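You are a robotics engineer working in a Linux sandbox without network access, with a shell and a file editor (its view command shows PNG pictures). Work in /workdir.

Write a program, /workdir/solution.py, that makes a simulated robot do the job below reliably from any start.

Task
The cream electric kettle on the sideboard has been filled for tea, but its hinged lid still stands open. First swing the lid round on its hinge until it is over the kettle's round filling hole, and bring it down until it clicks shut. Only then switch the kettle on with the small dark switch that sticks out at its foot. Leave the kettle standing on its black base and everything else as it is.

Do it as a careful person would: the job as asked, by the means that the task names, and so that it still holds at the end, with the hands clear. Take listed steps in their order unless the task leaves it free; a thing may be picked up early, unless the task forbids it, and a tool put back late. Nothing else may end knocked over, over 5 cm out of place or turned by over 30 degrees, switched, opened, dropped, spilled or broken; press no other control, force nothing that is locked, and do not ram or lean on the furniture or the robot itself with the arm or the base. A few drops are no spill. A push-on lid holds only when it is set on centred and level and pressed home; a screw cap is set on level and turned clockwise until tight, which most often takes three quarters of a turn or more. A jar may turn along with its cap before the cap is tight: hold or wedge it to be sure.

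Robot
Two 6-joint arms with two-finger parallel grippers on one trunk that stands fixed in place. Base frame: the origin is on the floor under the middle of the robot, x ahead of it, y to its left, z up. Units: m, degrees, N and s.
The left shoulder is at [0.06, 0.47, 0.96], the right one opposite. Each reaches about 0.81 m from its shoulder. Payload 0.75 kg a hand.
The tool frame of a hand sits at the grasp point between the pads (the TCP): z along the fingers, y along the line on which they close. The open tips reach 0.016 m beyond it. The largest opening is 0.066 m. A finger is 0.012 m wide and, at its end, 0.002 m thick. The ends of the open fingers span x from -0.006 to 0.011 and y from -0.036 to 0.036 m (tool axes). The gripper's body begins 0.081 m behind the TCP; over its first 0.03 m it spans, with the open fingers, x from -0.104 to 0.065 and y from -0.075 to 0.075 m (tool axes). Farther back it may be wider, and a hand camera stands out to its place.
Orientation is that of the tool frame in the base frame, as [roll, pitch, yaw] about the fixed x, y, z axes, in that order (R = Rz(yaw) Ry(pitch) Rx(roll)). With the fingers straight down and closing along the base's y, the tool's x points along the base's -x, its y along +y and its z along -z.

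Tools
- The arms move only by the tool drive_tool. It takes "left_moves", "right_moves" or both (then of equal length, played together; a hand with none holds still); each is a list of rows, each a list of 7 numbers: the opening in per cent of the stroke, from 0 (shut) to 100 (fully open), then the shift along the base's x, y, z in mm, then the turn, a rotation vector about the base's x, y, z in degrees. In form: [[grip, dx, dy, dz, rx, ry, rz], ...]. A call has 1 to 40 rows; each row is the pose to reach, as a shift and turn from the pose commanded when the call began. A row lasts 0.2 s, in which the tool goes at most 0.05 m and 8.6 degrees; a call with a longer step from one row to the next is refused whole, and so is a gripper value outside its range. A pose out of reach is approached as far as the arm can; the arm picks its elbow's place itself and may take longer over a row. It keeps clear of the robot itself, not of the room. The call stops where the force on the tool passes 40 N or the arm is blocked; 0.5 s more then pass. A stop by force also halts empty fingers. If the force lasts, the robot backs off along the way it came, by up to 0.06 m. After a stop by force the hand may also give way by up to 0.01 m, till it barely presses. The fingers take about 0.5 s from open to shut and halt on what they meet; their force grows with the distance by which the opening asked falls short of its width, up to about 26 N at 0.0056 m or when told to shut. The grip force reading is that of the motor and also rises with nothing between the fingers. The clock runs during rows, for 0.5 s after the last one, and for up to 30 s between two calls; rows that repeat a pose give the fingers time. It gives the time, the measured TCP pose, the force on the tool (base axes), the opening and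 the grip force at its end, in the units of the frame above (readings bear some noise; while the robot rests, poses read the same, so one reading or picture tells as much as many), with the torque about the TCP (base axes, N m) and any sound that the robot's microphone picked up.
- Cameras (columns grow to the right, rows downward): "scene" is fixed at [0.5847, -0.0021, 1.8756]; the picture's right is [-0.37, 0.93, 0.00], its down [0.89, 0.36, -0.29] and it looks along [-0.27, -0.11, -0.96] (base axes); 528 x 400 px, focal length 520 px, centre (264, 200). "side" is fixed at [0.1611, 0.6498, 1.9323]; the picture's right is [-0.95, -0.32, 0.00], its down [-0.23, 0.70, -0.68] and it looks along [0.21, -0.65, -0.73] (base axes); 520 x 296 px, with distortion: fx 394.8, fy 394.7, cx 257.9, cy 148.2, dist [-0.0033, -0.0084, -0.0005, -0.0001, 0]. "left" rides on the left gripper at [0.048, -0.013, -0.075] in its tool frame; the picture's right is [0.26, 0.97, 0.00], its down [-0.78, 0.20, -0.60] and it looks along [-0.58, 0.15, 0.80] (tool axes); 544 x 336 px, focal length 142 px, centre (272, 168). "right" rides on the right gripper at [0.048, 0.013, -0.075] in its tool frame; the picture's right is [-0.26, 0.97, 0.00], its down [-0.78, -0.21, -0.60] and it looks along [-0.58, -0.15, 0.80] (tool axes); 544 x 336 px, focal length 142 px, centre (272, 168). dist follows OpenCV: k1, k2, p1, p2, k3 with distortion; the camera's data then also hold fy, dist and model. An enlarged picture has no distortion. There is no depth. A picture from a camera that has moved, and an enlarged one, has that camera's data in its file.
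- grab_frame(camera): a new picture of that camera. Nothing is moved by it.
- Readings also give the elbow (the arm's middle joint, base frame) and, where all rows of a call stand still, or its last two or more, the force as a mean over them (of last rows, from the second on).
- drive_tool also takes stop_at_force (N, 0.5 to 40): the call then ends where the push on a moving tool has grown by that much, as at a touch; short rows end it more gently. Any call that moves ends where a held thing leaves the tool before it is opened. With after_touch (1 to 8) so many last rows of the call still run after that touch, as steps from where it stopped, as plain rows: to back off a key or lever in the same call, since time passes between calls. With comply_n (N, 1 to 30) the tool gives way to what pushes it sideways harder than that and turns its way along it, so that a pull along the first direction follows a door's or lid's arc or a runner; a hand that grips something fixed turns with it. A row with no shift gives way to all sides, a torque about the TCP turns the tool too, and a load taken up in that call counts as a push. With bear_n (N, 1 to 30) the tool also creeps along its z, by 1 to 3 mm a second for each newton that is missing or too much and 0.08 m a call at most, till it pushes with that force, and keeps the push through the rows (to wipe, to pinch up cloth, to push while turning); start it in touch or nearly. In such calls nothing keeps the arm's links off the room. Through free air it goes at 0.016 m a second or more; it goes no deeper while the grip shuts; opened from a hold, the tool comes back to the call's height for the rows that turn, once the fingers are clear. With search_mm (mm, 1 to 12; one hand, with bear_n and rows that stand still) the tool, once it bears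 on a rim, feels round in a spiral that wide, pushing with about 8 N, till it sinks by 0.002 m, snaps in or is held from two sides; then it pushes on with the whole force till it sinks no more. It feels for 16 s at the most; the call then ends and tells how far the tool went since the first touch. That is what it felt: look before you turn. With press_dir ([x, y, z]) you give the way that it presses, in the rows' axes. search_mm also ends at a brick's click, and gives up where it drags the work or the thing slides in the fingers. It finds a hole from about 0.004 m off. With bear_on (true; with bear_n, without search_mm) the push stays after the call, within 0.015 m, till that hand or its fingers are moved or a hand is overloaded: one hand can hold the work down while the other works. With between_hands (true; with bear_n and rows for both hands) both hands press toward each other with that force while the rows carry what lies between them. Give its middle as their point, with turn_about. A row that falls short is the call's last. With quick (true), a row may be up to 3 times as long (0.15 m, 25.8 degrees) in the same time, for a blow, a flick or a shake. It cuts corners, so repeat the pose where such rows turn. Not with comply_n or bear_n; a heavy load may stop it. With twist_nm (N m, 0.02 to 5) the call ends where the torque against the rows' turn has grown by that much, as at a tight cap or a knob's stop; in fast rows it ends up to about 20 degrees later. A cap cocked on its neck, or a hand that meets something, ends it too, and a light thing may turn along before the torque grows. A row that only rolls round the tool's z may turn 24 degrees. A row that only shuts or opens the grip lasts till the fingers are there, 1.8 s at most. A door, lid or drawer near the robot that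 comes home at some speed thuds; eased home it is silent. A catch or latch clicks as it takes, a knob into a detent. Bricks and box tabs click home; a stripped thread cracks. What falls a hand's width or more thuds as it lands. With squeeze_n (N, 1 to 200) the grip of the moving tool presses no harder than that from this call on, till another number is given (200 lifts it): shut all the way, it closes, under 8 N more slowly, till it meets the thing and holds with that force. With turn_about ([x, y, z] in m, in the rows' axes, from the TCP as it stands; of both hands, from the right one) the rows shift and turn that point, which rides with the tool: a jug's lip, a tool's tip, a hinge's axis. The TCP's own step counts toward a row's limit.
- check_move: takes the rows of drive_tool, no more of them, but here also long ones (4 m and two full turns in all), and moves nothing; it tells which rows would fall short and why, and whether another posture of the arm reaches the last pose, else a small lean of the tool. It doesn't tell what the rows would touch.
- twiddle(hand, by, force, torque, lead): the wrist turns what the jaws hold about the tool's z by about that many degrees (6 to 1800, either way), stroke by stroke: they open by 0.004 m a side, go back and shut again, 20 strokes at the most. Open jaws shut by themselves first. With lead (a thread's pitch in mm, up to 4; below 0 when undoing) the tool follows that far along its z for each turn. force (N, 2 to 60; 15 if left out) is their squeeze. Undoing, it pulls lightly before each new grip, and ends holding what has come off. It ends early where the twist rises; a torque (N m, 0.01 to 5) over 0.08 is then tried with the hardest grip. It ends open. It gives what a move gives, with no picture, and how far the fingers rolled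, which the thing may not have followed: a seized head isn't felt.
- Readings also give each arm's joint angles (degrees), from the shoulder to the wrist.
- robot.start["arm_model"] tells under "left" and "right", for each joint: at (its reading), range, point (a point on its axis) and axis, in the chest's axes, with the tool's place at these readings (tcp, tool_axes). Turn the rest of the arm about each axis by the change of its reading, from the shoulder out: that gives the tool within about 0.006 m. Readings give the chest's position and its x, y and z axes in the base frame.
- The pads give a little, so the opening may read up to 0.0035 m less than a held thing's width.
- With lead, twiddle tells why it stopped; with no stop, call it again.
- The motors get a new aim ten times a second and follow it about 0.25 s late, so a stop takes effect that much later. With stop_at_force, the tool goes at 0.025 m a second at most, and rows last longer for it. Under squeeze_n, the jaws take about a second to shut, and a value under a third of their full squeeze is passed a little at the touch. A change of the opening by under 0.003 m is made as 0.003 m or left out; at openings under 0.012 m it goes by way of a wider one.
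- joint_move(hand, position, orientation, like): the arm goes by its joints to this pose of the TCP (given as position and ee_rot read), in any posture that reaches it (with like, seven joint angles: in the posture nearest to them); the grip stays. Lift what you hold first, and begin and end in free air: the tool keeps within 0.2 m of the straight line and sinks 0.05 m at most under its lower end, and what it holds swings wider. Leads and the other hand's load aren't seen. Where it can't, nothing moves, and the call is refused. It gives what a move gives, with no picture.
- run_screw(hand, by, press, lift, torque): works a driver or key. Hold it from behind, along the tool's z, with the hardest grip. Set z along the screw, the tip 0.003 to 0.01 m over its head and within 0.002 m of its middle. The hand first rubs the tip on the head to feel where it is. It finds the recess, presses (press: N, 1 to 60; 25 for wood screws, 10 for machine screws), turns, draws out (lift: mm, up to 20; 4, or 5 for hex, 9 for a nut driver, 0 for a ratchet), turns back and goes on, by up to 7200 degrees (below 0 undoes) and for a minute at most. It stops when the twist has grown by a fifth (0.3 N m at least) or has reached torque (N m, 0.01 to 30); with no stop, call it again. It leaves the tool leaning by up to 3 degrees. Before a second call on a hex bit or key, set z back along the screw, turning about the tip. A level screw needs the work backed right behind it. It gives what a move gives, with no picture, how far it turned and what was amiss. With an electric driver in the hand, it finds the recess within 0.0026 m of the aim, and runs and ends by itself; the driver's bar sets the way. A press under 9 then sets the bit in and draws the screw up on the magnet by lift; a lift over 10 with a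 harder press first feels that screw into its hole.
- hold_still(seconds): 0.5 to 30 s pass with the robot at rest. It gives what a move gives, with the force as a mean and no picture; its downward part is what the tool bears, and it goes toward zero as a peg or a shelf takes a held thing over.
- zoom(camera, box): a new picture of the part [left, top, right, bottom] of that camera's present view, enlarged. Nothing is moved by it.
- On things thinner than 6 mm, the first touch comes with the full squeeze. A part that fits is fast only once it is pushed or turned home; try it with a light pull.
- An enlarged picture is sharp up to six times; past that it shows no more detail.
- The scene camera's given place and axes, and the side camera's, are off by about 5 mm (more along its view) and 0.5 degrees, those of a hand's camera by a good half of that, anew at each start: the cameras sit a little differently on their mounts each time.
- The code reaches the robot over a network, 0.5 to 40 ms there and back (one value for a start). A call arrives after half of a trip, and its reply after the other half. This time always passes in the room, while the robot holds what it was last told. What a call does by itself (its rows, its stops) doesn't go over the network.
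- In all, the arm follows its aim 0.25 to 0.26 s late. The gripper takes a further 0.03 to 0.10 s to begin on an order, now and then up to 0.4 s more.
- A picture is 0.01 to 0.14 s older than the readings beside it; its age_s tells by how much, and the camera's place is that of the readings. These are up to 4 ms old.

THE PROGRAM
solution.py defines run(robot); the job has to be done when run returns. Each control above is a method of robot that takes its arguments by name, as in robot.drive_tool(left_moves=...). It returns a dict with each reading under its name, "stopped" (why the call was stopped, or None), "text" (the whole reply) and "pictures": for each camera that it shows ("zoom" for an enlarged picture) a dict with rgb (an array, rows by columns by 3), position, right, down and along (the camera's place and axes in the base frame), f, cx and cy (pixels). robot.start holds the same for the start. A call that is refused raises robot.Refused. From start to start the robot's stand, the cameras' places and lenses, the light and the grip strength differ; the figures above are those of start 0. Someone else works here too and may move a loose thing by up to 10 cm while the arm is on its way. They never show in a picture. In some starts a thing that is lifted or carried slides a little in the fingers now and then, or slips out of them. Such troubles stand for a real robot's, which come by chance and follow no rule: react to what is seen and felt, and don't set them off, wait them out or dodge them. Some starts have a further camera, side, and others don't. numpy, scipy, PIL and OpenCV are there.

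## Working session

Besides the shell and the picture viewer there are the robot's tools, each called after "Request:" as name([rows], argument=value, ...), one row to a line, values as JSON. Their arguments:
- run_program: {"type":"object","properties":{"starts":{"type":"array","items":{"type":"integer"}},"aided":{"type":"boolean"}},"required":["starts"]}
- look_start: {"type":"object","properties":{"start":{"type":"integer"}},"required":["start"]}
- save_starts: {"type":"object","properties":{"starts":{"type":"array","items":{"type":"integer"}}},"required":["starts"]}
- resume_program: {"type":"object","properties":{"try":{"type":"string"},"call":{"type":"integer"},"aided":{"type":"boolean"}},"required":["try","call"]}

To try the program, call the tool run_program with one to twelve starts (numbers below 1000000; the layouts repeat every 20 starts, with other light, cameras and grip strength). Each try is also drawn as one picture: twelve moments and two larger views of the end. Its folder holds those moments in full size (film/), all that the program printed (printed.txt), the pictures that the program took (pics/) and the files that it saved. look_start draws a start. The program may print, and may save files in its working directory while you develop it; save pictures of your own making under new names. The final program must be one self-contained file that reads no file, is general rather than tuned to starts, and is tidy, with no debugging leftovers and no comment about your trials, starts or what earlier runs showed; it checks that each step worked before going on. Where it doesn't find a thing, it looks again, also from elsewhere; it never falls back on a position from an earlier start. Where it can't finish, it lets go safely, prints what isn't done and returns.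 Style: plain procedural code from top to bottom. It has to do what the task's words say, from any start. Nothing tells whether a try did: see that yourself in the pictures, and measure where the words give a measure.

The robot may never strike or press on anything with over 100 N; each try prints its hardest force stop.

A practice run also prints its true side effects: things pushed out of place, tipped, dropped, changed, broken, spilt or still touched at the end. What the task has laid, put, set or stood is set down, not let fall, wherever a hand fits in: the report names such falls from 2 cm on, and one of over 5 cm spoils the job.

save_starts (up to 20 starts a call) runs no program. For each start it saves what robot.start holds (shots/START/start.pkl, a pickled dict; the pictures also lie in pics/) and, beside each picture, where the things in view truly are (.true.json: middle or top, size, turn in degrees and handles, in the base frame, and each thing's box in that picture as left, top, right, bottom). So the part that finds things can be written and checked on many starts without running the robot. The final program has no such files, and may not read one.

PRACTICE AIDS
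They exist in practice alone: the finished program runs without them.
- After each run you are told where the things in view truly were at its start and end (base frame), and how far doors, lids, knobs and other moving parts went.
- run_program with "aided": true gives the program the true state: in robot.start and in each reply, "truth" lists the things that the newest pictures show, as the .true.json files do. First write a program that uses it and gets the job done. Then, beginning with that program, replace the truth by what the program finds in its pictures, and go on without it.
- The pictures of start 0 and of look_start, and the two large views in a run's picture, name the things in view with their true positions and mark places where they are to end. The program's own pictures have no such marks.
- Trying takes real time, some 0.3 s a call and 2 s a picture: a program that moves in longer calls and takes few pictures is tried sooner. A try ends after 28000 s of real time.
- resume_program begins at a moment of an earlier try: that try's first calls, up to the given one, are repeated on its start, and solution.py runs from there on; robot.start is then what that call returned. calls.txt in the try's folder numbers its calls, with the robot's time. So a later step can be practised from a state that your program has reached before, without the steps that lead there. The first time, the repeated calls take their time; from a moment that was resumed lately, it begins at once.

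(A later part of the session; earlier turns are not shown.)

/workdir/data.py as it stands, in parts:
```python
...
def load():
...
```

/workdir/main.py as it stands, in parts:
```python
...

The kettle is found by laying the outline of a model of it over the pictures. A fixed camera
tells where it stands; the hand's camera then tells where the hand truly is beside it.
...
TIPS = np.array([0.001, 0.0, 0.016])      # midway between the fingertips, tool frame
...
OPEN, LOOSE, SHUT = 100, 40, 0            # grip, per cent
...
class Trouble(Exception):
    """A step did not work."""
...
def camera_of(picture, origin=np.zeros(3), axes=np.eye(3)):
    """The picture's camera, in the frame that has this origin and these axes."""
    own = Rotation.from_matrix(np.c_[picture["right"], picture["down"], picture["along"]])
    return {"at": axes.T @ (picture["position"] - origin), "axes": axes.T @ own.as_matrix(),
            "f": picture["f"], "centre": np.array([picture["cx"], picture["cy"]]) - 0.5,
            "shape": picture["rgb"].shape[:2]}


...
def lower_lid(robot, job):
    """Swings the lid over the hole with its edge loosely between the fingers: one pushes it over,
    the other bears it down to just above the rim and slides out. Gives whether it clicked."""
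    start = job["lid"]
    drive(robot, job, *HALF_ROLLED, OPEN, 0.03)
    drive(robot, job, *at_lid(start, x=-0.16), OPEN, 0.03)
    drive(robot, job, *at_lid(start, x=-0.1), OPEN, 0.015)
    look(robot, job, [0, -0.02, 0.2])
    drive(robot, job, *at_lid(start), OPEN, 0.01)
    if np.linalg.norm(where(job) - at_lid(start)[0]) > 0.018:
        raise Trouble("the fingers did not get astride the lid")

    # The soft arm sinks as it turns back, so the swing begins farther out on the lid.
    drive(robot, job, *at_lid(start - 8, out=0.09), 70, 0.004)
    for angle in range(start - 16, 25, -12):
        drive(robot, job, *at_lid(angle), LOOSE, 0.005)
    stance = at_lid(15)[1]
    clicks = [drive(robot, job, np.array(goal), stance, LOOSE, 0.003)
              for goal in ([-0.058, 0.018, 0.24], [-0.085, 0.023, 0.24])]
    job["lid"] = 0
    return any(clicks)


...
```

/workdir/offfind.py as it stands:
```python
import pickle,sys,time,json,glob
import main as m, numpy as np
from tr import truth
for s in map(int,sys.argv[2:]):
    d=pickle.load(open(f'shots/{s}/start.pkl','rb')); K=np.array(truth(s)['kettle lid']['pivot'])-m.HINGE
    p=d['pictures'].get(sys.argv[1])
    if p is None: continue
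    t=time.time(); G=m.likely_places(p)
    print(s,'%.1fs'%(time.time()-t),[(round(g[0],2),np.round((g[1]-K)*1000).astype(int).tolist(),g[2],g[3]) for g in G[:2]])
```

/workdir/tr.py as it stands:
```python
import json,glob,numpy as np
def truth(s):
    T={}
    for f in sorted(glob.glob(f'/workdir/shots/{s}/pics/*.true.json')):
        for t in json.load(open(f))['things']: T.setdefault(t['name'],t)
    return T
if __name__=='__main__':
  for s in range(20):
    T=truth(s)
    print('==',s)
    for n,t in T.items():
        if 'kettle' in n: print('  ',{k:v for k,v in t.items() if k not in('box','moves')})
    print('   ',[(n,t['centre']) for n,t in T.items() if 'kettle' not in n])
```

Request:
run_program(starts=[1,9,6,5,3,4], aided=true)

```text
start 1: the program ran to its end; ended at 56 s after 31 calls; force stops 0; side effects: none; picture: runs/009_start1/film.png
truly, at the start (base frame, m): kettle lid middle [0.571, 0.055, 1.072], turned to 82.0 degrees (shut 0.0, open 82.0); kettle switch middle [0.473, 0.053, 0.838], turned to 0.0 degrees (shut 0.0, open 14.0); mug middle [0.47, 0.35, 0.847], turned -70.0 degrees; kettle middle [0.57, 0.077, 0.914], turned -90.0 degrees
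truly, at the end (base frame, m): kettle lid middle [0.571, 0.104, 1.015], turned to -0.0 degrees (shut 0.0, open 82.0); kettle switch middle [0.475, 0.053, 0.829], turned to 14.0 degrees (shut 0.0, open 14.0); kettle middle [0.57, 0.077, 0.914], turned -90.0 degrees; kettle base middle [0.57, 0.108, 0.811], turned -90.0 degrees; mug middle [0.47, 0.35, 0.847], turned -70.0 degrees
truly, parts that move: kettle lid turns from 0 (shut) to 82 (open) degrees: 82 at the start, -0 to 82 on the way, -0 at the end; kettle switch turns from 0 (shut) to 14 (open) degrees: 0 at the start, 0 to 14 on the way, 14 at the end; table lamp switch slides from 0 (shut) to 2 (open) mm: -0 at the start, -0 to -0 on the way, -0 at the end; top sideboard drawer slides from 0 (shut) to 308 (open) mm: 0 at the start, 0 to 0 on the way, 0 at the end
The lid is shut and the kettle is on.

start 9: the program ran to its end; ended at 56 s after 31 calls; force stops 0; side effects: none; picture: runs/009_start9/film.png
truly, at the start (base frame, m): kettle lid middle [0.571, 0.055, 1.072], turned to 82.0 degrees (shut 0.0, open 82.0); kettle switch middle [0.473, 0.053, 0.838], turned to 0.0 degrees (shut 0.0, open 14.0); table lamp switch middle [0.516, -0.27, 0.892], slid to -0.0 (shut 0.0, open 0.002)
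truly, at the end (base frame, m): kettle lid middle [0.571, 0.104, 1.015], turned to -0.0 degrees (shut 0.0, open 82.0); kettle switch middle [0.475, 0.053, 0.829], turned to 14.0 degrees (shut 0.0, open 14.0); kettle middle [0.57, 0.076, 0.914], turned -90.0 degrees; table lamp switch middle [0.516, -0.27, 0.892], slid to -0.0 (shut 0.0, open 0.002); kettle base middle [0.57, 0.108, 0.811], turned -90.0 degrees; mug middle [0.47, 0.35, 0.847], turned -70.0 degrees
truly, parts that move: kettle lid turns from 0 (shut) to 82 (open) degrees: 82 at the start, -0 to 82 on the way, -0 at the end; kettle switch turns from 0 (shut) to 14 (open) degrees: 0 at the start, 0 to 14 on the way, 14 at the end; table lamp switch slides from 0 (shut) to 2 (open) mm: -0 at the start, -0 to -0 on the way, -0 at the end; top sideboard drawer slides from 0 (shut) to 308 (open) mm: 0 at the start, 0 to 0 on the way, 0 at the end
The lid is shut and the kettle is on.

start 6: the program ran to its end; ended at 59 s after 31 calls; force stops 0; side effects: none; picture: runs/009_start6/film.png
truly, at the start (base frame, m): kettle lid middle [0.571, 0.005, 1.072], turned to 82.0 degrees (shut 0.0, open 82.0); kettle switch middle [0.473, 0.003, 0.838], turned to 0.0 degrees (shut 0.0, open 14.0); mug middle [0.47, 0.3, 0.847], turned -70.0 degrees; teaspoon middle [0.49, 0.43, 0.807], turned -10.0 degrees; table lamp middle [0.6, -0.32, 1.01], turned -90.0 degrees
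truly, at the end (base frame, m): kettle lid middle [0.571, 0.055, 1.015], turned to -0.0 degrees (shut 0.0, open 82.0); kettle switch middle [0.474, 0.003, 0.829], turned to 14.0 degrees (shut 0.0, open 14.0); kettle middle [0.57, 0.027, 0.914], turned -90.0 degrees; kettle base middle [0.57, 0.058, 0.811], turned -90.0 degrees; table lamp middle [0.6, -0.32, 1.01], turned -90.0 degrees
truly, parts that move: kettle lid turns from 0 (shut) to 82 (open) degrees: 82 at the start, -0 to 82 on the way, -0 at the end; kettle switch turns from 0 (shut) to 14 (open) degrees: 0 at the start, 0 to 14 on the way, 14 at the end; top sideboard drawer slides from 0 (shut) to 308 (open) mm: 0 at the start, 0 to 0 on the way, 0 at the end
The lid is shut and the kettle is on.

start 5: the program ran to its end; ended at 56 s after 31 calls; force stops 0; side effects: none; picture: runs/009_start5/film.png
truly, at the start (base frame, m): kettle lid middle [0.571, 0.055, 1.072], turned to 82.0 degrees (shut 0.0, open 82.0); kettle switch middle [0.473, 0.053, 0.838], turned to 0.0 degrees (shut 0.0, open 14.0); table lamp switch middle [0.516, -0.27, 0.892], slid to -0.0 (shut 0.0, open 0.002); kettle middle [0.57, 0.077, 0.914], turned -90.0 degrees
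truly, at the end (base frame, m): kettle lid middle [0.571, 0.105, 1.015], turned to -0.0 degrees (shut 0.0, open 82.0); kettle switch middle [0.474, 0.053, 0.829], turned to 14.0 degrees (shut 0.0, open 14.0); kettle middle [0.57, 0.077, 0.914], turned -90.0 degrees; table lamp switch middle [0.516, -0.27, 0.892], slid to -0.0 (shut 0.0, open 0.002); kettle base middle [0.57, 0.108, 0.811], turned -90.0 degrees; mug middle [0.47, 0.35, 0.847], turned -70.0 degrees
truly, parts that move: kettle lid turns from 0 (shut) to 82 (open) degrees: 82 at the start, -0 to 82 on the way, -0 at the end; kettle switch turns from 0 (shut) to 14 (open) degrees: 0 at the start, 0 to 14 on the way, 14 at the end; table lamp switch slides from 0 (shut) to 2 (open) mm: -0 at the start, -0 to -0 on the way, -0 at the end; top sideboard drawer slides from 0 (shut) to 308 (open) mm: 0 at the start, 0 to 0 on the way, 0 at the end
The lid is shut and the kettle is on.

start 3: the program ran to its end; ended at 57 s after 31 calls; force stops 0; side effects: none; picture: runs/009_start3/film.png
truly, at the start (base frame, m): kettle lid middle [0.521, 0.005, 1.072], turned to 82.0 degrees (shut 0.0, open 82.0); kettle switch middle [0.423, 0.003, 0.838], turned to 0.0 degrees (shut 0.0, open 14.0); table lamp switch middle [0.466, -0.32, 0.892], slid to -0.0 (shut 0.0, open 0.002); table lamp middle [0.55, -0.32, 1.01], turned -90.0 degrees; kettle middle [0.52, 0.027, 0.914], turned -90.0 degrees; mug middle [0.42, 0.3, 0.847], turned -70.0 degrees
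truly, at the end (base frame, m): kettle lid middle [0.521, 0.055, 1.015], turned to -0.0 degrees (shut 0.0, open 82.0); kettle switch middle [0.425, 0.003, 0.829], turned to 14.0 degrees (shut 0.0, open 14.0); table lamp switch middle [0.466, -0.32, 0.892], slid to -0.0 (shut 0.0, open 0.002); kettle middle [0.52, 0.027, 0.914], turned -90.0 degrees; table lamp middle [0.55, -0.32, 1.01], turned -90.0 degrees; kettle base middle [0.52, 0.058, 0.811], turned -90.0 degrees; mug middle [0.42, 0.3, 0.847], turned -70.0 degrees
truly, parts that move: kettle lid turns from 0 (shut) to 82 (open) degrees: 82 at the start, -0 to 82 on the way, -0 at the end; kettle switch turns from 0 (shut) to 14 (open) degrees: 0 at the start, 0 to 14 on the way, 14 at the end; table lamp switch slides from 0 (shut) to 2 (open) mm: -0 at the start, -0 to -0 on the way, -0 at the end; top sideboard drawer slides from 0 (shut) to 308 (open) mm: 0 at the start, 0 to 0 on the way, 0 at the end
The lid is shut and the kettle is on.

start 4: the program ran to its end; ended at 56 s after 31 calls; force stops 0; side effects: none; picture: runs/009_start4/film.png
truly, at the start (base frame, m): kettle lid middle [0.521, 0.055, 1.072], turned to 82.0 degrees (shut 0.0, open 82.0); kettle switch middle [0.423, 0.053, 0.838], turned to 0.0 degrees (shut 0.0, open 14.0); table lamp switch middle [0.466, -0.27, 0.892], slid to -0.0 (shut 0.0, open 0.002); kettle middle [0.52, 0.077, 0.914], turned -90.0 degrees; mug middle [0.42, 0.35, 0.847], turned -70.0 degrees; table lamp middle [0.55, -0.27, 1.01], turned -90.0 degrees
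truly, at the end (base frame, m): kettle lid middle [0.521, 0.104, 1.015], turned to -0.0 degrees (shut 0.0, open 82.0); kettle switch middle [0.425, 0.053, 0.829], turned to 14.0 degrees (shut 0.0, open 14.0); kettle middle [0.52, 0.076, 0.914], turned -90.0 degrees; table lamp switch middle [0.466, -0.27, 0.892], slid to -0.0 (shut 0.0, open 0.002); table lamp middle [0.55, -0.27, 1.01], turned -90.0 degrees; kettle base middle [0.52, 0.108, 0.811], turned -90.0 degrees; mug middle [0.42, 0.35, 0.847], turned -70.0 degrees
truly, parts that move: kettle lid turns from 0 (shut) to 82 (open) degrees: 82 at the start, -0 to 82 on the way, -0 at the end; kettle switch turns from 0 (shut) to 14 (open) degrees: 0 at the start, 0 to 14 on the way, 14 at the end; table lamp switch slides from 0 (shut) to 2 (open) mm: -0 at the start, -0 to -0 on the way, -0 at the end; top sideboard drawer slides from 0 (shut) to 308 (open) mm: 0 at the start, 0 to 0 on the way, 0 at the end
The lid is shut and the kettle is on.
```

```bash
cd /workdir && for s in 6 5; do echo == $s; cut -c1-130 runs/009_start$s/trace.txt; done; for s in 1 9 3 4; do echo == $s; sed -n '7,15p' runs/009_start$s/trace.txt | cut -c1-120; grep -E '\-57 15\]' runs/009_start$s/trace.txt | cut -c1-130; done
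```

```text
== 6
find True 0.90 [572 65 791] yaw 0.4 82 6.2s
 10.3 go [-210 -20 350] err [-0 3 -7] F [-5 14 -7] [(82.0, [0.571, 0.005, 1.072])]
      look 0.94 lid 82 shift [-9 -0 -18] twist [-3 1 -0] tips [-220 -18 325]
 14.5 go [-180 -20 310] err [0 -9 -11] F [6 -17 2] [(82.0, [0.571, 0.005, 1.072])]
 17.6 go [-160 -51 292] err [-2 6 15] F [-4 5 1] [(82.0, [0.571, 0.005, 1.072])]
 19.2 go [-100 -51 292] err [0 0 -1] F [-9 13 -2] [(82.0, [0.571, 0.005, 1.072])]
      look 0.86 lid 82 shift [-4 5 -16] twist [-3 2 -1] tips [-94 -46 292]
 21.9 go [-33 -51 292] err [-1 -1 -2] F [-11 14 -2] [(82.0, [0.571, 0.005, 1.072])]
 23.4 go [-33 -37 302] err [4 -6 -20] F [11 -19 -1] [(82.0, [0.571, 0.005, 1.072])]
 24.6 go [-33 -30 286] err [0 -0 -0] F [11 -18 -0] [(61.5, [0.571, 0.024, 1.066])]
 25.9 go [-33 -16 278] err [-0 1 1] F [10 -18 -1] [(48.6, [0.571, 0.035, 1.058])]
 27.2 go [-33 -4 267] err [-1 1 1] F [10 -16 -1] [(36.8, [0.571, 0.043, 1.049])]
 28.5 go [-33 6 254] err [-0 0 0] F [9 -15 -2] [(24.9, [0.571, 0.049, 1.039])]
 31.3 go [-58 18 240] err [2 1 2] F [11 -12 -1] [(-0.0, [0.571, 0.055, 1.015])] heard: click
 33.8 go [-85 23 240] err [-0 1 2] F [11 -12 -3] [(-0.0, [0.571, 0.055, 1.015])]
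 35.7 go [-180 -20 310] err [0 -3 0] F [2 1 -7] [(-0.0, [0.571, 0.055, 1.015])]
 39.2 go [-210 -20 350] err [-4 4 15] F [-6 18 -12] [(-0.0, [0.571, 0.055, 1.015])]
      look 0.95 lid 1 shift [-2 -3 -13] twist [-3 1 -1] tips [-213 -24 368]
 42.8 go [-170 -65 160] err [-1 2 3] F [-3 3 3] [(-0.0, [0.571, 0.055, 1.015])]
      look 0.98 lid 1 shift [-5 2 -17] twist [-3 2 1] tips [-174 -57 158]
 46.1 go [-98 -57 100] err [-3 3 -5] F [-5 8 3] [(-0.0, [0.571, 0.055, 1.015])]
      look 0.93 lid 1 shift [-4 5 -17] twist [-4 1 1] tips [-94 -51 100]
 48.0 go [-98 -57 70] err [1 -0 -1] F [-10 14 2] [(-0.0, [0.571, 0.055, 1.015])]
      look 0.87 lid 1 shift [-3 5 -17] twist [-4 2 2] tips [-91 -57 74]
 52.3 go [-98 -57 15] err [3 -2 13] F [0 -0 -1] [(-0.0, [0.57, 0.054, 1.015])] heard: click stopped in row 14 (left hand): the for
 53.8 go [-90 -59 83] err [-3 3 -18] F [0 1 -8] [(-0.0, [0.571, 0.055, 1.015])]
 55.7 go [-170 -65 160] err [5 -4 1] F [2 -1 -7] [(-0.0, [0.571, 0.055, 1.015])]
      look 0.97 lid 1 shift [-5 3 -18] twist [-3 2 1] tips [-167 -72 161]
 59.0 go [-210 -20 350] err [3 -9 6] F [2 -0 -7] [(-0.0, [0.571, 0.055, 1.015])]
      look 0.96 lid 0 shift [-4 -2 -14] twist [-3 1 -0] tips [-206 -35 360]
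The lid is shut and the kettle is on.
== 5
find True 0.95 [568 118 793] yaw 0.2 82 6.5s
  8.4 go [-210 -20 350] err [0 -2 -10] F [7 -17 8] [(82.0, [0.571, 0.055, 1.072])]
      look 0.93 lid 82 shift [1 25 -17] twist [-2 5 4] tips [-210 3 322]
 12.6 go [-180 -20 310] err [-2 -1 -3] F [6 -15 3] [(82.0, [0.571, 0.055, 1.072])]
 15.7 go [-160 -51 292] err [-3 6 11] F [-4 3 4] [(82.0, [0.571, 0.055, 1.072])]
 17.2 go [-100 -51 292] err [-1 1 -5] F [-8 13 -1] [(82.0, [0.571, 0.055, 1.072])]
      look 0.87 lid 82 shift [18 31 -8] twist [-4 3 5] tips [-84 -44 297]
 19.8 go [-33 -51 292] err [0 -1 -0] F [-10 13 -2] [(82.0, [0.571, 0.055, 1.072])]
 21.3 go [-33 -37 302] err [5 -7 -17] F [10 -16 -1] [(82.0, [0.571, 0.055, 1.072])]
 22.4 go [-33 -30 286] err [0 1 1] F [10 -15 -0] [(60.4, [0.571, 0.075, 1.065])]
 23.8 go [-33 -16 278] err [0 0 1] F [12 -15 -2] [(48.7, [0.571, 0.085, 1.058])]
 25.1 go [-33 -4 267] err [0 1 1] F [10 -15 -1] [(38.1, [0.571, 0.092, 1.05])]
 26.5 go [-33 6 254] err [-1 1 1] F [11 -14 -3] [(26.9, [0.571, 0.098, 1.041])]
 29.2 go [-58 18 240] err [1 2 3] F [10 -13 -3] [(-0.0, [0.571, 0.105, 1.015])] heard: click
 31.7 go [-85 23 240] err [0 1 3] F [10 -11 -3] [(-0.0, [0.571, 0.105, 1.015])]
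 33.6 go [-180 -20 310] err [-2 -1 -4] F [1 -1 -8] [(-0.0, [0.571, 0.105, 1.015])]
 36.9 go [-210 -20 350] err [-1 3 18] F [-5 16 -11] [(-0.0, [0.571, 0.105, 1.015])]
      look 0.95 lid 0 shift [5 24 -16] twist [-1 5 4] tips [-225 -23 359]
 40.4 go [-170 -65 160] err [-1 1 3] F [0 -3 6] [(-0.0, [0.571, 0.105, 1.015])]
      look 0.98 lid 0 shift [6 28 -15] twist [-1 3 6] tips [-169 -60 164]
 43.7 go [-98 -57 100] err [-2 3 -6] F [-10 15 1] [(-0.0, [0.571, 0.105, 1.015])]
      look 0.91 lid 0 shift [7 29 -15] twist [-2 3 6] tips [-94 -53 99]
 45.5 go [-98 -57 70] err [2 1 0] F [-8 12 3] [(-0.0, [0.571, 0.105, 1.015])]
      look 0.85 lid 0 shift [9 29 -14] twist [-1 3 7] tips [-89 -55 75]
 49.8 go [-98 -57 15] err [2 -4 14] F [2 -0 -2] [(-0.0, [0.57, 0.104, 1.015])] heard: click stopped in row 14 (left hand): the for
 51.4 go [-90 -61 83] err [-4 4 -19] F [0 0 -8] [(-0.0, [0.571, 0.105, 1.015])]
 53.3 go [-170 -65 160] err [6 -5 8] F [7 -14 -2] [(-0.0, [0.571, 0.105, 1.015])]
      look 0.97 lid 0 shift [7 28 -15] twist [-1 4 6] tips [-166 -72 167]
 56.3 go [-210 -20 350] err [1 -6 1] F [1 -1 -7] [(-0.0, [0.571, 0.105, 1.015])]
      look 0.95 lid 0 shift [5 24 -16] twist [-1 5 4] tips [-210 -30 350]
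The lid is shut and the kettle is on.
== 1
      look 0.88 lid 83 shift [4 24 1] twist [3 1 2] tips [-90 -47 292]
 19.2 go [-33 -52 292] err [0 2 1] F [-11 12 -2] [(82.0, [0.571, 0.055, 1.072])]
 20.5 go [-33 -39 302] err [5 -6 -17] F [8 -15 0] [(82.0, [0.571, 0.055, 1.072])]
 21.7 go [-33 -32 287] err [1 0 -2] F [11 -17 -2] [(61.5, [0.571, 0.074, 1.066])]
 23.0 go [-33 -17 279] err [-0 0 1] F [10 -15 -2] [(50.5, [0.571, 0.083, 1.059])]
 24.3 go [-33 -5 268] err [0 1 1] F [10 -14 -2] [(39.0, [0.571, 0.092, 1.051])]
 25.6 go [-33 5 255] err [-1 1 1] F [11 -13 -3] [(27.9, [0.571, 0.098, 1.042])]
 28.3 go [-58 18 240] err [1 2 3] F [12 -12 -3] [(-0.0, [0.571, 0.105, 1.015])] heard: click
 30.9 go [-85 23 240] err [1 1 3] F [8 -14 -3] [(-0.0, [0.571, 0.105, 1.015])]
 49.7 go [-98 -57 15] err [3 -1 15] F [-2 6 -1] [(-0.0, [0.571, 0.104, 1.015])] heard: click stopped in row 16 (left hand): the fo
== 9
      look 0.89 lid 82 shift [1 15 -11] twist [-1 1 1] tips [-91 -45 291]
 18.8 go [-33 -51 292] err [-1 0 -0] F [-12 13 -2] [(82.0, [0.571, 0.055, 1.072])]
 20.3 go [-33 -37 302] err [4 -7 -18] F [12 -18 -2] [(82.0, [0.571, 0.055, 1.072])]
 21.5 go [-33 -30 286] err [1 -2 0] F [12 -17 -1] [(63.5, [0.571, 0.072, 1.067])]
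 22.8 go [-33 -16 278] err [0 2 1] F [12 -16 -2] [(49.6, [0.571, 0.084, 1.059])]
 24.1 go [-33 -4 267] err [-0 1 1] F [12 -16 -2] [(38.9, [0.571, 0.092, 1.051])]
 25.6 go [-33 6 254] err [-1 2 -0] F [10 -14 -4] [(26.6, [0.571, 0.098, 1.041])]
 28.1 go [-58 18 240] err [1 1 4] F [13 -12 -3] [(-0.0, [0.571, 0.105, 1.015])] heard: click
 30.7 go [-85 23 240] err [0 -0 2] F [11 -12 -2] [(-0.0, [0.571, 0.105, 1.015])]
 49.6 go [-98 -57 15] err [3 -2 13] F [-2 1 -0] [(-0.0, [0.571, 0.104, 1.015])] heard: click stopped in row 16 (left hand): the fo
== 3
      look 0.86 lid 82 shift [6 8 -1] twist [2 -0 -2] tips [-96 -40 287]
 19.9 go [-33 -51 292] err [1 -0 1] F [-10 18 -4] [(82.0, [0.521, 0.005, 1.072])]
 21.4 go [-33 -37 302] err [4 -6 -18] F [11 -20 1] [(82.0, [0.521, 0.005, 1.072])]
 22.6 go [-33 -30 286] err [1 0 2] F [12 -19 1] [(74.1, [0.521, 0.012, 1.071])]
 23.9 go [-33 -16 278] err [0 1 -0] F [11 -18 1] [(51.5, [0.521, 0.033, 1.06])]
 25.3 go [-33 -4 267] err [-0 0 1] F [10 -18 -1] [(39.4, [0.521, 0.041, 1.052])]
 26.7 go [-33 6 254] err [-1 1 0] F [11 -18 -2] [(26.6, [0.521, 0.048, 1.041])]
 29.2 go [-58 18 240] err [1 2 2] F [11 -15 -1] [(-0.0, [0.521, 0.055, 1.015])] heard: click
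 31.7 go [-85 23 240] err [1 -1 3] F [9 -15 -3] [(-0.0, [0.521, 0.055, 1.015])]
 50.3 go [-98 -57 15] err [3 -2 15] F [-3 7 0] [(-0.0, [0.521, 0.054, 1.015])] heard: click stopped in row 16 (left hand): the for
== 4
      look 0.86 lid 82 shift [2 4 0] twist [0 -2 -0] tips [-105 -60 285]
 19.1 go [-33 -51 292] err [-0 -0 -0] F [-10 14 -3] [(82.0, [0.521, 0.055, 1.072])]
 20.6 go [-33 -37 302] err [5 -7 -16] F [9 -18 -0] [(82.0, [0.521, 0.055, 1.072])]
 21.7 go [-33 -30 286] err [0 -1 1] F [10 -17 -1] [(62.0, [0.521, 0.074, 1.066])]
 23.1 go [-33 -16 278] err [-1 1 1] F [9 -16 -1] [(49.9, [0.521, 0.084, 1.059])]
 24.4 go [-33 -4 267] err [-0 0 0] F [10 -15 -2] [(39.3, [0.521, 0.091, 1.051])]
 25.7 go [-33 6 254] err [0 0 1] F [10 -15 -2] [(28.9, [0.521, 0.097, 1.043])]
 28.5 go [-58 18 240] err [1 2 3] F [10 -13 -2] [(-0.0, [0.521, 0.105, 1.015])] heard: click
 31.0 go [-85 23 240] err [-0 -0 1] F [11 -14 -3] [(-0.0, [0.521, 0.105, 1.015])]
 49.8 go [-98 -57 15] err [2 -2 12] F [1 -3 2] [(-0.0, [0.521, 0.104, 1.015])] heard: click stopped in row 16 (left hand): the for
```

Request:
save_starts(starts=[100,101,102,103,104,105,106,107,108,109,110,111,112,113,114,115,116,117,118,119])

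```text
shots/100: start.pkl, pics/000_scene.true.json, pics/000_right.true.json, pics/000_left.true.json, pics/000_side.true.json
shots/101: start.pkl, pics/000_scene.true.json, pics/000_right.true.json, pics/000_left.true.json, pics/000_side.true.json
shots/102: start.pkl, pics/000_scene.true.json, pics/000_right.true.json, pics/000_left.true.json, pics/000_side.true.json
shots/103: start.pkl, pics/000_scene.true.json, pics/000_right.true.json, pics/000_left.true.json, pics/000_side.true.json
shots/104: start.pkl, pics/000_scene.true.json, pics/000_right.true.json, pics/000_left.true.json, pics/000_side.true.json
shots/105: start.pkl, pics/000_scene.true.json, pics/000_right.true.json, pics/000_left.true.json, pics/000_side.true.json
shots/106: start.pkl, pics/000_scene.true.json, pics/000_right.true.json, pics/000_left.true.json, pics/000_side.true.json
shots/107: start.pkl, pics/000_scene.true.json, pics/000_right.true.json, pics/000_left.true.json, pics/000_side.true.json
shots/108: start.pkl, pics/000_scene.true.json, pics/000_right.true.json, pics/000_left.true.json, pics/000_side.true.json
shots/109: start.pkl, pics/000_scene.true.json, pics/000_right.true.json, pics/000_left.true.json, pics/000_side.true.json
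shots/110: start.pkl, pics/000_scene.true.json, pics/000_right.true.json, pics/000_left.true.json, pics/000_side.true.json
shots/111: start.pkl, pics/000_scene.true.json, pics/000_right.true.json, pics/000_left.true.json, pics/000_side.true.json
shots/112: start.pkl, pics/000_scene.true.json, pics/000_right.true.json, pics/000_left.true.json, pics/000_side.true.json
shots/113: start.pkl, pics/000_scene.true.json, pics/000_right.true.json, pics/000_left.true.json, pics/000_side.true.json
shots/114: start.pkl, pics/000_scene.true.json, pics/000_right.true.json, pics/000_left.true.json, pics/000_side.true.json
shots/115: start.pkl, pics/000_scene.true.json, pics/000_right.true.json, pics/000_left.true.json, pics/000_side.true.json
shots/116: start.pkl, pics/000_scene.true.json, pics/000_right.true.json, pics/000_left.true.json, pics/000_side.true.json
shots/117: start.pkl, pics/000_scene.true.json, pics/000_right.true.json, pics/000_left.true.json, pics/000_side.true.json
shots/118: start.pkl, pics/000_scene.true.json, pics/000_right.true.json, pics/000_left.true.json, pics/000_side.true.json
shots/119: start.pkl, pics/000_scene.true.json, pics/000_right.true.json, pics/000_left.true.json, pics/000_side.true.json
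```

Request:
save_starts(starts=[220,221,222,223,224,225,226,227,228,229,230,231,232,233,234,235,236,237,238,239])

```text
shots/220: start.pkl, pics/000_scene.true.json, pics/000_right.true.json, pics/000_left.true.json, pics/000_side.true.json
shots/221: start.pkl, pics/000_scene.true.json, pics/000_right.true.json, pics/000_left.true.json, pics/000_side.true.json
shots/222: start.pkl, pics/000_scene.true.json, pics/000_right.true.json, pics/000_left.true.json, pics/000_side.true.json
shots/223: start.pkl, pics/000_scene.true.json, pics/000_right.true.json, pics/000_left.true.json, pics/000_side.true.json
shots/224: start.pkl, pics/000_scene.true.json, pics/000_right.true.json, pics/000_left.true.json, pics/000_side.true.json
shots/225: start.pkl, pics/000_scene.true.json, pics/000_right.true.json, pics/000_left.true.json, pics/000_side.true.json
shots/226: start.pkl, pics/000_scene.true.json, pics/000_right.true.json, pics/000_left.true.json, pics/000_side.true.json
shots/227: start.pkl, pics/000_scene.true.json, pics/000_right.true.json, pics/000_left.true.json, pics/000_side.true.json
shots/228: start.pkl, pics/000_scene.true.json, pics/000_right.true.json, pics/000_left.true.json, pics/000_side.true.json
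shots/229: start.pkl, pics/000_scene.true.json, pics/000_right.true.json, pics/000_left.true.json, pics/000_side.true.json
shots/230: start.pkl, pics/000_scene.true.json, pics/000_right.true.json, pics/000_left.true.json, pics/000_side.true.json
shots/231: start.pkl, pics/000_scene.true.json, pics/000_right.true.json, pics/000_left.true.json, pics/000_side.true.json
shots/232: start.pkl, pics/000_scene.true.json, pics/000_right.true.json, pics/000_left.true.json, pics/000_side.true.json
shots/233: start.pkl, pics/000_scene.true.json, pics/000_right.true.json, pics/000_left.true.json, pics/000_side.true.json
shots/234: start.pkl, pics/000_scene.true.json, pics/000_right.true.json, pics/000_left.true.json, pics/000_side.true.json
shots/235: start.pkl, pics/000_scene.true.json, pics/000_right.true.json, pics/000_left.true.json, pics/000_side.true.json
shots/236: start.pkl, pics/000_scene.true.json, pics/000_right.true.json, pics/000_left.true.json, pics/000_side.true.json
shots/237: start.pkl, pics/000_scene.true.json, pics/000_right.true.json, pics/000_left.true.json, pics/000_side.true.json
shots/238: start.pkl, pics/000_scene.true.json, pics/000_right.true.json, pics/000_left.true.json, pics/000_side.true.json
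shots/239: start.pkl, pics/000_scene.true.json, pics/000_right.true.json, pics/000_left.true.json, pics/000_side.true.json
```

```bash
cd /workdir && export OMP_NUM_THREADS=1 OPENBLAS_NUM_THREADS=1; (python3 offfind.py scene $(seq 100 119) > /tmp/a.txt &  python3 offfind.py scene $(seq 220 239) > /tmp/b.txt; wait; cat /tmp/a.txt /tmp/b.txt); ls shots/*/pics/*side.png | wc -l; ls -d shots/* | wc -l
```

```text
100 5.7s [(0.77, [0, -1, 0], 0, 82), (0.26, [81, 607, -56], -135, 0)]
101 6.9s [(0.77, [-16, -4, 0], 0, 82), (0.16, [9, 231, 53], -60, 82)]
102 4.2s [(0.77, [-2, 6, 0], 0, 82), (0.34, [-305, -132, 0], -105, 0)]
103 5.9s [(0.75, [-1, 1, 0], 0, 82), (0.24, [142, 592, -54], 0, 82)]
104 5.8s [(0.77, [-6, -8, 0], 0, 82), (0.17, [-148, 176, 55], 30, 0)]
105 6.3s [(0.72, [-8, -1, 0], 0, 82), (0.18, [-37, 163, 0], -150, 0)]
106 5.6s [(0.71, [-7, 9, 0], 0, 82), (0.23, [130, 574, 0], -150, 0)]
107 6.3s [(0.74, [3, 5, 0], 0, 82), (0.22, [46, -320, 55], 15, 0)]
108 6.2s [(0.73, [-8, -11, 0], 0, 82), (0.24, [-35, 167, 53], -165, 0)]
109 5.6s [(0.76, [-3, 10, 0], 0, 82), (0.25, [27, -372, 0], 60, 82)]
110 5.5s [(0.74, [-8, 2, 0], 0, 82), (0.3, [135, 611, -54], -165, 82)]
111 5.7s [(0.73, [6, -2, 0], 0, 82), (0.18, [98, -145, -60], 60, 0)]
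112 6.1s [(0.76, [0, 9, 0], 0, 82), (0.25, [143, 606, -55], -105, 0)]
113 2.5s [(0.77, [-4, 1, 0], 0, 82), (0.0, [60, 527, 56], -180, 82)]
114 5.8s [(0.72, [-3, -11, 0], 0, 82), (0.17, [41, -118, -61], 150, 0)]
115 5.7s [(0.73, [-9, 8, 0], 0, 82), (0.21, [47, 269, 0], -150, 0)]
116 5.7s [(0.75, [-2, 8, 0], 0, 82), (0.15, [77, -140, 0], 135, 0)]
117 5.3s [(0.76, [10, -5, 0], 0, 82), (0.23, [75, 288, -52], -180, 0)]
118 5.6s [(0.72, [1, 4, 0], 0, 82), (0.3, [113, 617, -61], -45, 82)]
119 5.7s [(0.7, [-3, 2, 0], 0, 82), (0.22, [199, -393, 0], 105, 0)]
220 5.7s [(0.75, [-4, 6, 0], 0, 82), (0.22, [-14, 150, 0], -120, 0)]
221 6.3s [(0.75, [0, -1, 0], 0, 82), (0.27, [145, 596, -56], 0, 82)]
222 6.9s [(0.73, [-7, 0, 0], 0, 82), (0.15, [90, -115, 0], 135, 0)]
223 6.1s [(0.72, [8, 4, 0], 0, 82), (0.18, [52, 245, 59], -180, 0)]
224 6.6s [(0.73, [-1, -4, 0], 0, 82), (0.24, [-46, 156, 53], 150, 82)]
225 6.1s [(0.75, [-7, -5, 0], 0, 82), (0.23, [-36, 303, -53], -15, 0)]
226 7.0s [(0.75, [8, 15, 0], 0, 82), (0.16, [161, 312, 54], -60, 82)]
227 5.9s [(0.74, [11, 3, 0], 0, 82), (0.23, [89, -152, 0], -120, 0)]
228 6.5s [(0.77, [-6, -7, 0], 0, 82), (0.15, [55, 206, -53], 165, 0)]
229 3.9s [(0.75, [-2, 4, 0], 0, 82), (0.16, [83, -138, -55], -180, 0)]
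230 4.5s [(0.75, [-8, 0, 0], 0, 82), (0.25, [81, 604, -55], -120, 82)]
231 5.5s [(0.71, [14, -6, 0], 0, 82), (0.2, [-49, 309, -60], -180, 0)]
232 6.4s [(0.72, [-4, -5, 0], 0, 82), (0.26, [142, -530, -60], -180, 82)]
233 5.7s [(0.73, [3, -2, 0], 0, 82), (0.18, [-268, 434, 0], -120, 82)]
234 6.1s [(0.72, [6, 2, 0], 0, 82), (0.25, [165, 597, -59], -165, 82)]
235 4.4s [(0.73, [-13, -7, 0], 0, 82), (0.13, [89, 310, 60], -45, 82)]
236 4.3s [(0.76, [-17, -3, 0], 0, 82), (0.19, [106, 190, 59], 135, 0)]
237 5.4s [(0.72, [-7, 1, 0], 0, 82), (0.17, [-69, 296, 0], 120, 0)]
238 6.1s [(0.73, [3, -5, 0], 0, 82), (0.21, [84, -145, -54], -120, 0)]
239 4.1s [(0.72, [9, 4, 0], 0, 82), (0.18, [85, -146, 60], 135, 0)]
60
60
```

```bash
cd /workdir && python3 - <<'EOF'
s=open('main.py').read()
s=s.replace("for goal in ([-0.058, 0.018, 0.24], [-0.085, 0.023, 0.24])]","for goal in ([-0.046, 0.016, 0.239], [-0.085, 0.023, 0.239])]")
open('main.py','w').write(s)
import pickle
T={}
for st,f in {100:'blind',102:'blind',101:'look',103:'noclick',104:'misslid',105:'missswitch',106:'moved',107:'stop'}.items():
    T[tuple(float(round(v,3)) for v in pickle.load(open(f'shots/{st}/start.pkl','rb'))['pictures']['scene']['position'])]=f
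open('fault.py','w').write('''

# ======== fault injection
_T=%r
_run2=run; _look2=look; _lower=lower_lid; _lp=likely_places; _pd=press_down; _find2=find_kettle; _drive2=drive; _F={}
def _once(k):
    if _F['f']==k and not _F.get('done'): _F['done']=1; print('Injected',k); return True
def likely_places(p):
    if _F['f']=='blind' and p['f']>200: return []
    return _lp(p)
def look(robot,job,focus):
    r=_look2(robot,job,focus)
    if focus[2]==0.2:
        if _once('look'): raise Trouble('injected')
        if _once('misslid'): job['shift']=job['shift']+[0.05,0,0]
    return r
def drive(robot,job,goal,stance,grip,pace,point=TIPS,**o):
    r=_drive2(robot,job,goal,stance,grip,pace,point,**o)
    if grip==LOOSE and stance[2]<150 and _once('stop'): raise Trouble('injected')
    return r
def lower_lid(robot,job):
    r=_lower(robot,job)
    return False if _once('noclick') else r
def press_down(robot,job,spot,*a):
    if _once('missswitch'): spot=spot+[-0.03,0,0]
    return _pd(robot,job,spot,*a)
def find_kettle(robot,job):
    r=_find2(robot,job)
    if _once('moved'): job['origin']=job['origin']+[0.03,0.09,0]
    return r
def run(robot):
    _F['f']=_T.get(tuple(float(round(v,3)) for v in robot.start['pictures']['scene']['position'])); print('fault',_F['f'])
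    _run2(robot)
'''%T)
EOF
cat main.py dbg.py fault.py > solution.py
```

```text
(no output)
```

Request:
run_program(starts=[100,101,102,103,104,105,106,107], aided=true)

```text
start 100: the program ran to its end; ended at 107 s after 80 calls; force stops 0; side effects: none; picture: runs/012_start100/film.png
truly, at the start (base frame, m): kettle lid middle [0.521, 0.055, 1.072], turned to 82.0 degrees (shut 0.0, open 82.0); kettle switch middle [0.423, 0.053, 0.838], turned to 0.0 degrees (shut 0.0, open 14.0); kettle middle [0.52, 0.077, 0.914], turned -90.0 degrees; table lamp middle [0.55, -0.27, 1.01], turned -90.0 degrees
truly, at the end (base frame, m): kettle lid middle [0.521, 0.105, 1.015], turned to -0.0 degrees (shut 0.0, open 82.0); kettle switch middle [0.424, 0.053, 0.829], turned to 14.0 degrees (shut 0.0, open 14.0); kettle middle [0.52, 0.077, 0.914], turned -90.0 degrees; table lamp middle [0.55, -0.27, 1.01], turned -90.0 degrees; kettle base middle [0.52, 0.108, 0.811], turned -90.0 degrees; mug middle [0.42, 0.35, 0.847], turned -70.0 degrees
truly, parts that move: kettle lid turns from 0 (shut) to 82 (open) degrees: 82 at the start, -0 to 82 on the way, -0 at the end; kettle switch turns from 0 (shut) to 14 (open) degrees: 0 at the start, 0 to 14 on the way, 14 at the end; table lamp switch slides from 0 (shut) to 2 (open) mm: -0 at the start, -0 to -0 on the way, -0 at the end; top sideboard drawer slides from 0 (shut) to 308 (open) mm: 0 at the start, 0 to 0 on the way, 0 at the end
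fault blind
Drawing back: the kettle is not where the hand's camera should show it
The lid is shut and the kettle is on.

start 101: the program ran to its end; ended at 83 s after 41 calls; force stops 0; side effects: none; picture: runs/012_start101/film.png
truly, at the start (base frame, m): kettle lid middle [0.571, 0.055, 1.072], turned to 82.0 degrees (shut 0.0, open 82.0); kettle switch middle [0.473, 0.053, 0.838], turned to 0.0 degrees (shut 0.0, open 14.0); table lamp switch middle [0.516, -0.27, 0.892], slid to -0.0 (shut 0.0, open 0.002); mug middle [0.47, 0.35, 0.847], turned -70.0 degrees; kettle middle [0.57, 0.077, 0.914], turned -90.0 degrees
truly, at the end (base frame, m): kettle lid middle [0.571, 0.104, 1.015], turned to -0.0 degrees (shut 0.0, open 82.0); kettle switch middle [0.475, 0.053, 0.829], turned to 14.0 degrees (shut 0.0, open 14.0); kettle middle [0.57, 0.076, 0.914], turned -90.0 degrees; table lamp switch middle [0.516, -0.27, 0.892], slid to -0.0 (shut 0.0, open 0.002); kettle base middle [0.57, 0.108, 0.811], turned -90.0 degrees; mug middle [0.47, 0.35, 0.847], turned -70.0 degrees
truly, parts that move: kettle lid turns from 0 (shut) to 82 (open) degrees: 82 at the start, -0 to 82 on the way, -0 at the end; kettle switch turns from 0 (shut) to 14 (open) degrees: 0 at the start, 0 to 14 on the way, 14 at the end; table lamp switch slides from 0 (shut) to 2 (open) mm: -0 at the start, -0 to -0 on the way, -0 at the end; top sideboard drawer slides from 0 (shut) to 308 (open) mm: 0 at the start, 0 to 0 on the way, 0 at the end
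fault look
Injected look
Drawing back: injected
The lid is shut and the kettle is on.

start 102: the program ran to its end; ended at 85 s after 57 calls; force stops 0; side effects: none; picture: runs/012_start102/film.png
truly, at the start (base frame, m): kettle lid middle [0.571, 0.005, 1.072], turned to 82.0 degrees (shut 0.0, open 82.0); kettle switch middle [0.473, 0.003, 0.838], turned to 0.0 degrees (shut 0.0, open 14.0); table lamp switch middle [0.516, -0.32, 0.892], slid to -0.0 (shut 0.0, open 0.002); table lamp middle [0.6, -0.32, 1.01], turned -90.0 degrees; mug middle [0.47, 0.3, 0.847], turned -70.0 degrees
truly, at the end (base frame, m): kettle lid middle [0.571, 0.055, 1.015], turned to -0.0 degrees (shut 0.0, open 82.0); kettle switch middle [0.474, 0.003, 0.829], turned to 14.0 degrees (shut 0.0, open 14.0); kettle middle [0.57, 0.027, 0.914], turned -90.0 degrees; table lamp switch middle [0.516, -0.32, 0.892], slid to -0.0 (shut 0.0, open 0.002); kettle base middle [0.57, 0.058, 0.811], turned -90.0 degrees; table lamp middle [0.6, -0.32, 1.01], turned -90.0 degrees; mug middle [0.47, 0.3, 0.847], turned -70.0 degrees
truly, parts that move: kettle lid turns from 0 (shut) to 82 (open) degrees: 82 at the start, -0 to 82 on the way, -0 at the end; kettle switch turns from 0 (shut) to 14 (open) degrees: 0 at the start, 0 to 14 on the way, 14 at the end; table lamp switch slides from 0 (shut) to 2 (open) mm: -0 at the start, -0 to -0 on the way, -0 at the end; top sideboard drawer slides from 0 (shut) to 308 (open) mm: 0 at the start, 0 to 0 on the way, 0 at the end
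fault blind
Drawing back: the kettle is not where the hand's camera should show it
The lid is shut and the kettle is on.

start 103: the program ran to its end; ended at 71 s after 37 calls; force stops 0; side effects: none; picture: runs/012_start103/film.png
truly, at the start (base frame, m): kettle lid middle [0.521, 0.005, 1.072], turned to 82.0 degrees (shut 0.0, open 82.0); kettle switch middle [0.423, 0.003, 0.838], turned to 0.0 degrees (shut 0.0, open 14.0); table lamp switch middle [0.466, -0.32, 0.892], slid to -0.0 (shut 0.0, open 0.002); table lamp middle [0.55, -0.32, 1.01], turned -90.0 degrees; kettle middle [0.52, 0.027, 0.914], turned -90.0 degrees; mug middle [0.42, 0.3, 0.847], turned -70.0 degrees
truly, at the end (base frame, m): kettle lid middle [0.521, 0.054, 1.015], turned to -0.0 degrees (shut 0.0, open 82.0); kettle switch middle [0.425, 0.003, 0.829], turned to 14.0 degrees (shut 0.0, open 14.0); table lamp switch middle [0.466, -0.32, 0.892], slid to -0.0 (shut 0.0, open 0.002); kettle middle [0.52, 0.026, 0.914], turned -90.0 degrees; table lamp middle [0.55, -0.32, 1.01], turned -90.0 degrees; kettle base middle [0.52, 0.058, 0.811], turned -90.0 degrees; mug middle [0.42, 0.3, 0.847], turned -70.0 degrees
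truly, parts that move: kettle lid turns from 0 (shut) to 82 (open) degrees: 82 at the start, -0 to 82 on the way, -0 at the end; kettle switch turns from 0 (shut) to 14 (open) degrees: 0 at the start, 0 to 14 on the way, 14 at the end; table lamp switch slides from 0 (shut) to 2 (open) mm: -0 at the start, -0 to -0 on the way, -0 at the end; top sideboard drawer slides from 0 (shut) to 308 (open) mm: 0 at the start, 0 to 0 on the way, 0 at the end
fault noclick
Injected noclick
The lid is shut and the kettle is on.

start 104: the program ran to its end; ended at 98 s after 51 calls; force stops 0; side effects: none; picture: runs/012_start104/film.png
truly, at the start (base frame, m): kettle lid middle [0.521, 0.055, 1.072], turned to 82.0 degrees (shut 0.0, open 82.0); kettle switch middle [0.423, 0.053, 0.838], turned to 0.0 degrees (shut 0.0, open 14.0); table lamp switch middle [0.466, -0.27, 0.892], slid to -0.0 (shut 0.0, open 0.002); kettle middle [0.52, 0.077, 0.914], turned -90.0 degrees; mug middle [0.42, 0.35, 0.847], turned -70.0 degrees; table lamp middle [0.55, -0.27, 1.01], turned -90.0 degrees
truly, at the end (base frame, m): kettle lid middle [0.521, 0.104, 1.015], turned to -0.0 degrees (shut 0.0, open 82.0); kettle switch middle [0.425, 0.053, 0.829], turned to 14.0 degrees (shut 0.0, open 14.0); kettle middle [0.52, 0.077, 0.914], turned -90.0 degrees; table lamp switch middle [0.466, -0.27, 0.892], slid to -0.0 (shut 0.0, open 0.002); table lamp middle [0.55, -0.27, 1.01], turned -90.0 degrees; kettle base middle [0.52, 0.108, 0.811], turned -90.0 degrees; mug middle [0.42, 0.35, 0.847], turned -70.0 degrees
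truly, parts that move: kettle lid turns from 0 (shut) to 82 (open) degrees: 82 at the start, -0 to 82 on the way, -0 at the end; kettle switch turns from 0 (shut) to 14 (open) degrees: 0 at the start, 0 to 14 on the way, 14 at the end; table lamp switch slides from 0 (shut) to 2 (open) mm: -0 at the start, -0 to -0 on the way, -0 at the end; top sideboard drawer slides from 0 (shut) to 308 (open) mm: 0 at the start, 0 to 0 on the way, 0 at the end
fault misslid
Injected misslid
Drawing back: the lid is not down
The lid is shut and the kettle is on.

start 105: the program ran to its end; ended at 73 s after 39 calls; force stops 0; side effects: none; picture: runs/012_start105/film.png
truly, at the start (base frame, m): kettle lid middle [0.571, 0.055, 1.072], turned to 82.0 degrees (shut 0.0, open 82.0); kettle switch middle [0.473, 0.053, 0.838], turned to 0.0 degrees (shut 0.0, open 14.0); table lamp switch middle [0.516, -0.27, 0.892], slid to -0.0 (shut 0.0, open 0.002); mug middle [0.47, 0.35, 0.847], turned -70.0 degrees; kettle middle [0.57, 0.077, 0.914], turned -90.0 degrees
truly, at the end (base frame, m): kettle lid middle [0.571, 0.104, 1.015], turned to -0.0 degrees (shut 0.0, open 82.0); kettle switch middle [0.475, 0.053, 0.829], turned to 14.0 degrees (shut 0.0, open 14.0); kettle middle [0.57, 0.076, 0.914], turned -90.0 degrees; table lamp switch middle [0.516, -0.27, 0.892], slid to -0.0 (shut 0.0, open 0.002); kettle base middle [0.57, 0.108, 0.811], turned -90.0 degrees
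truly, parts that move: kettle lid turns from 0 (shut) to 82 (open) degrees: 82 at the start, -0 to 82 on the way, -0 at the end; kettle switch turns from 0 (shut) to 14 (open) degrees: 0 at the start, 0 to 14 on the way, 14 at the end; table lamp switch slides from 0 (shut) to 2 (open) mm: -0 at the start, -0 to -0 on the way, -0 at the end; top sideboard drawer slides from 0 (shut) to 308 (open) mm: 0 at the start, 0 to 0 on the way, 0 at the end
fault missswitch
Injected missswitch
The lid is shut and the kettle is on.

start 106: the program ran to its end; ended at 70 s after 36 calls; force stops 0; side effects: none; picture: runs/012_start106/film.png
truly, at the start (base frame, m): kettle lid middle [0.571, 0.005, 1.072], turned to 82.0 degrees (shut 0.0, open 82.0); kettle switch middle [0.473, 0.003, 0.838], turned to 0.0 degrees (shut 0.0, open 14.0); mug middle [0.47, 0.3, 0.847], turned -70.0 degrees; teaspoon middle [0.49, 0.43, 0.807], turned -10.0 degrees; table lamp middle [0.6, -0.32, 1.01], turned -90.0 degrees
truly, at the end (base frame, m): kettle lid middle [0.571, 0.054, 1.015], turned to -0.0 degrees (shut 0.0, open 82.0); kettle switch middle [0.475, 0.003, 0.829], turned to 14.0 degrees (shut 0.0, open 14.0); kettle middle [0.57, 0.026, 0.914], turned -90.0 degrees; kettle base middle [0.57, 0.058, 0.811], turned -90.0 degrees; table lamp middle [0.6, -0.32, 1.01], turned -90.0 degrees
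truly, parts that move: kettle lid turns from 0 (shut) to 82 (open) degrees: 82 at the start, -0 to 82 on the way, -0 at the end; kettle switch turns from 0 (shut) to 14 (open) degrees: 0 at the start, 0 to 14 on the way, 14 at the end; table lamp switch slides from 0 (shut) to 2 (open) mm: -0 at the start, -0 to -0 on the way, -0 at the end; top sideboard drawer slides from 0 (shut) to 308 (open) mm: 0 at the start, 0 to 0 on the way, 0 at the end
fault moved
Injected moved
Drawing back: the kettle is not where the hand's camera should show it
The lid is shut and the kettle is on.

start 107: the program ran to its end; ended at 71 s after 36 calls; force stops 0; side effects: none; picture: runs/012_start107/film.png
truly, at the start (base frame, m): kettle lid middle [0.521, 0.005, 1.072], turned to 82.0 degrees (shut 0.0, open 82.0); kettle switch middle [0.423, 0.003, 0.838], turned to 0.0 degrees (shut 0.0, open 14.0); table lamp middle [0.55, -0.32, 1.01], turned -90.0 degrees; kettle middle [0.52, 0.027, 0.914], turned -90.0 degrees; mug middle [0.42, 0.3, 0.847], turned -70.0 degrees
truly, at the end (base frame, m): kettle lid middle [0.521, 0.054, 1.015], turned to -0.0 degrees (shut 0.0, open 82.0); kettle switch middle [0.425, 0.003, 0.829], turned to 14.0 degrees (shut 0.0, open 14.0); kettle middle [0.52, 0.026, 0.914], turned -90.0 degrees; table lamp middle [0.55, -0.32, 1.01], turned -90.0 degrees; kettle base middle [0.52, 0.058, 0.811], turned -90.0 degrees; mug middle [0.42, 0.3, 0.847], turned -70.0 degrees
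truly, parts that move: kettle lid turns from 0 (shut) to 82 (open) degrees: 82 at the start, -0 to 82 on the way, -0 at the end; kettle switch turns from 0 (shut) to 14 (open) degrees: 0 at the start, 0 to 14 on the way, 14 at the end; table lamp switch slides from 0 (shut) to 2 (open) mm: -0 at the start, -0 to -0 on the way, -0 at the end; top sideboard drawer slides from 0 (shut) to 308 (open) mm: 0 at the start, 0 to 0 on the way, 0 at the end; dial turns from 0 (shut) to 355 (open) degrees: 0 at the start, 0 to 0 on the way, 0 at the end
fault stop
Injected stop
Drawing back: injected
The lid is shut and the kettle is on.
```

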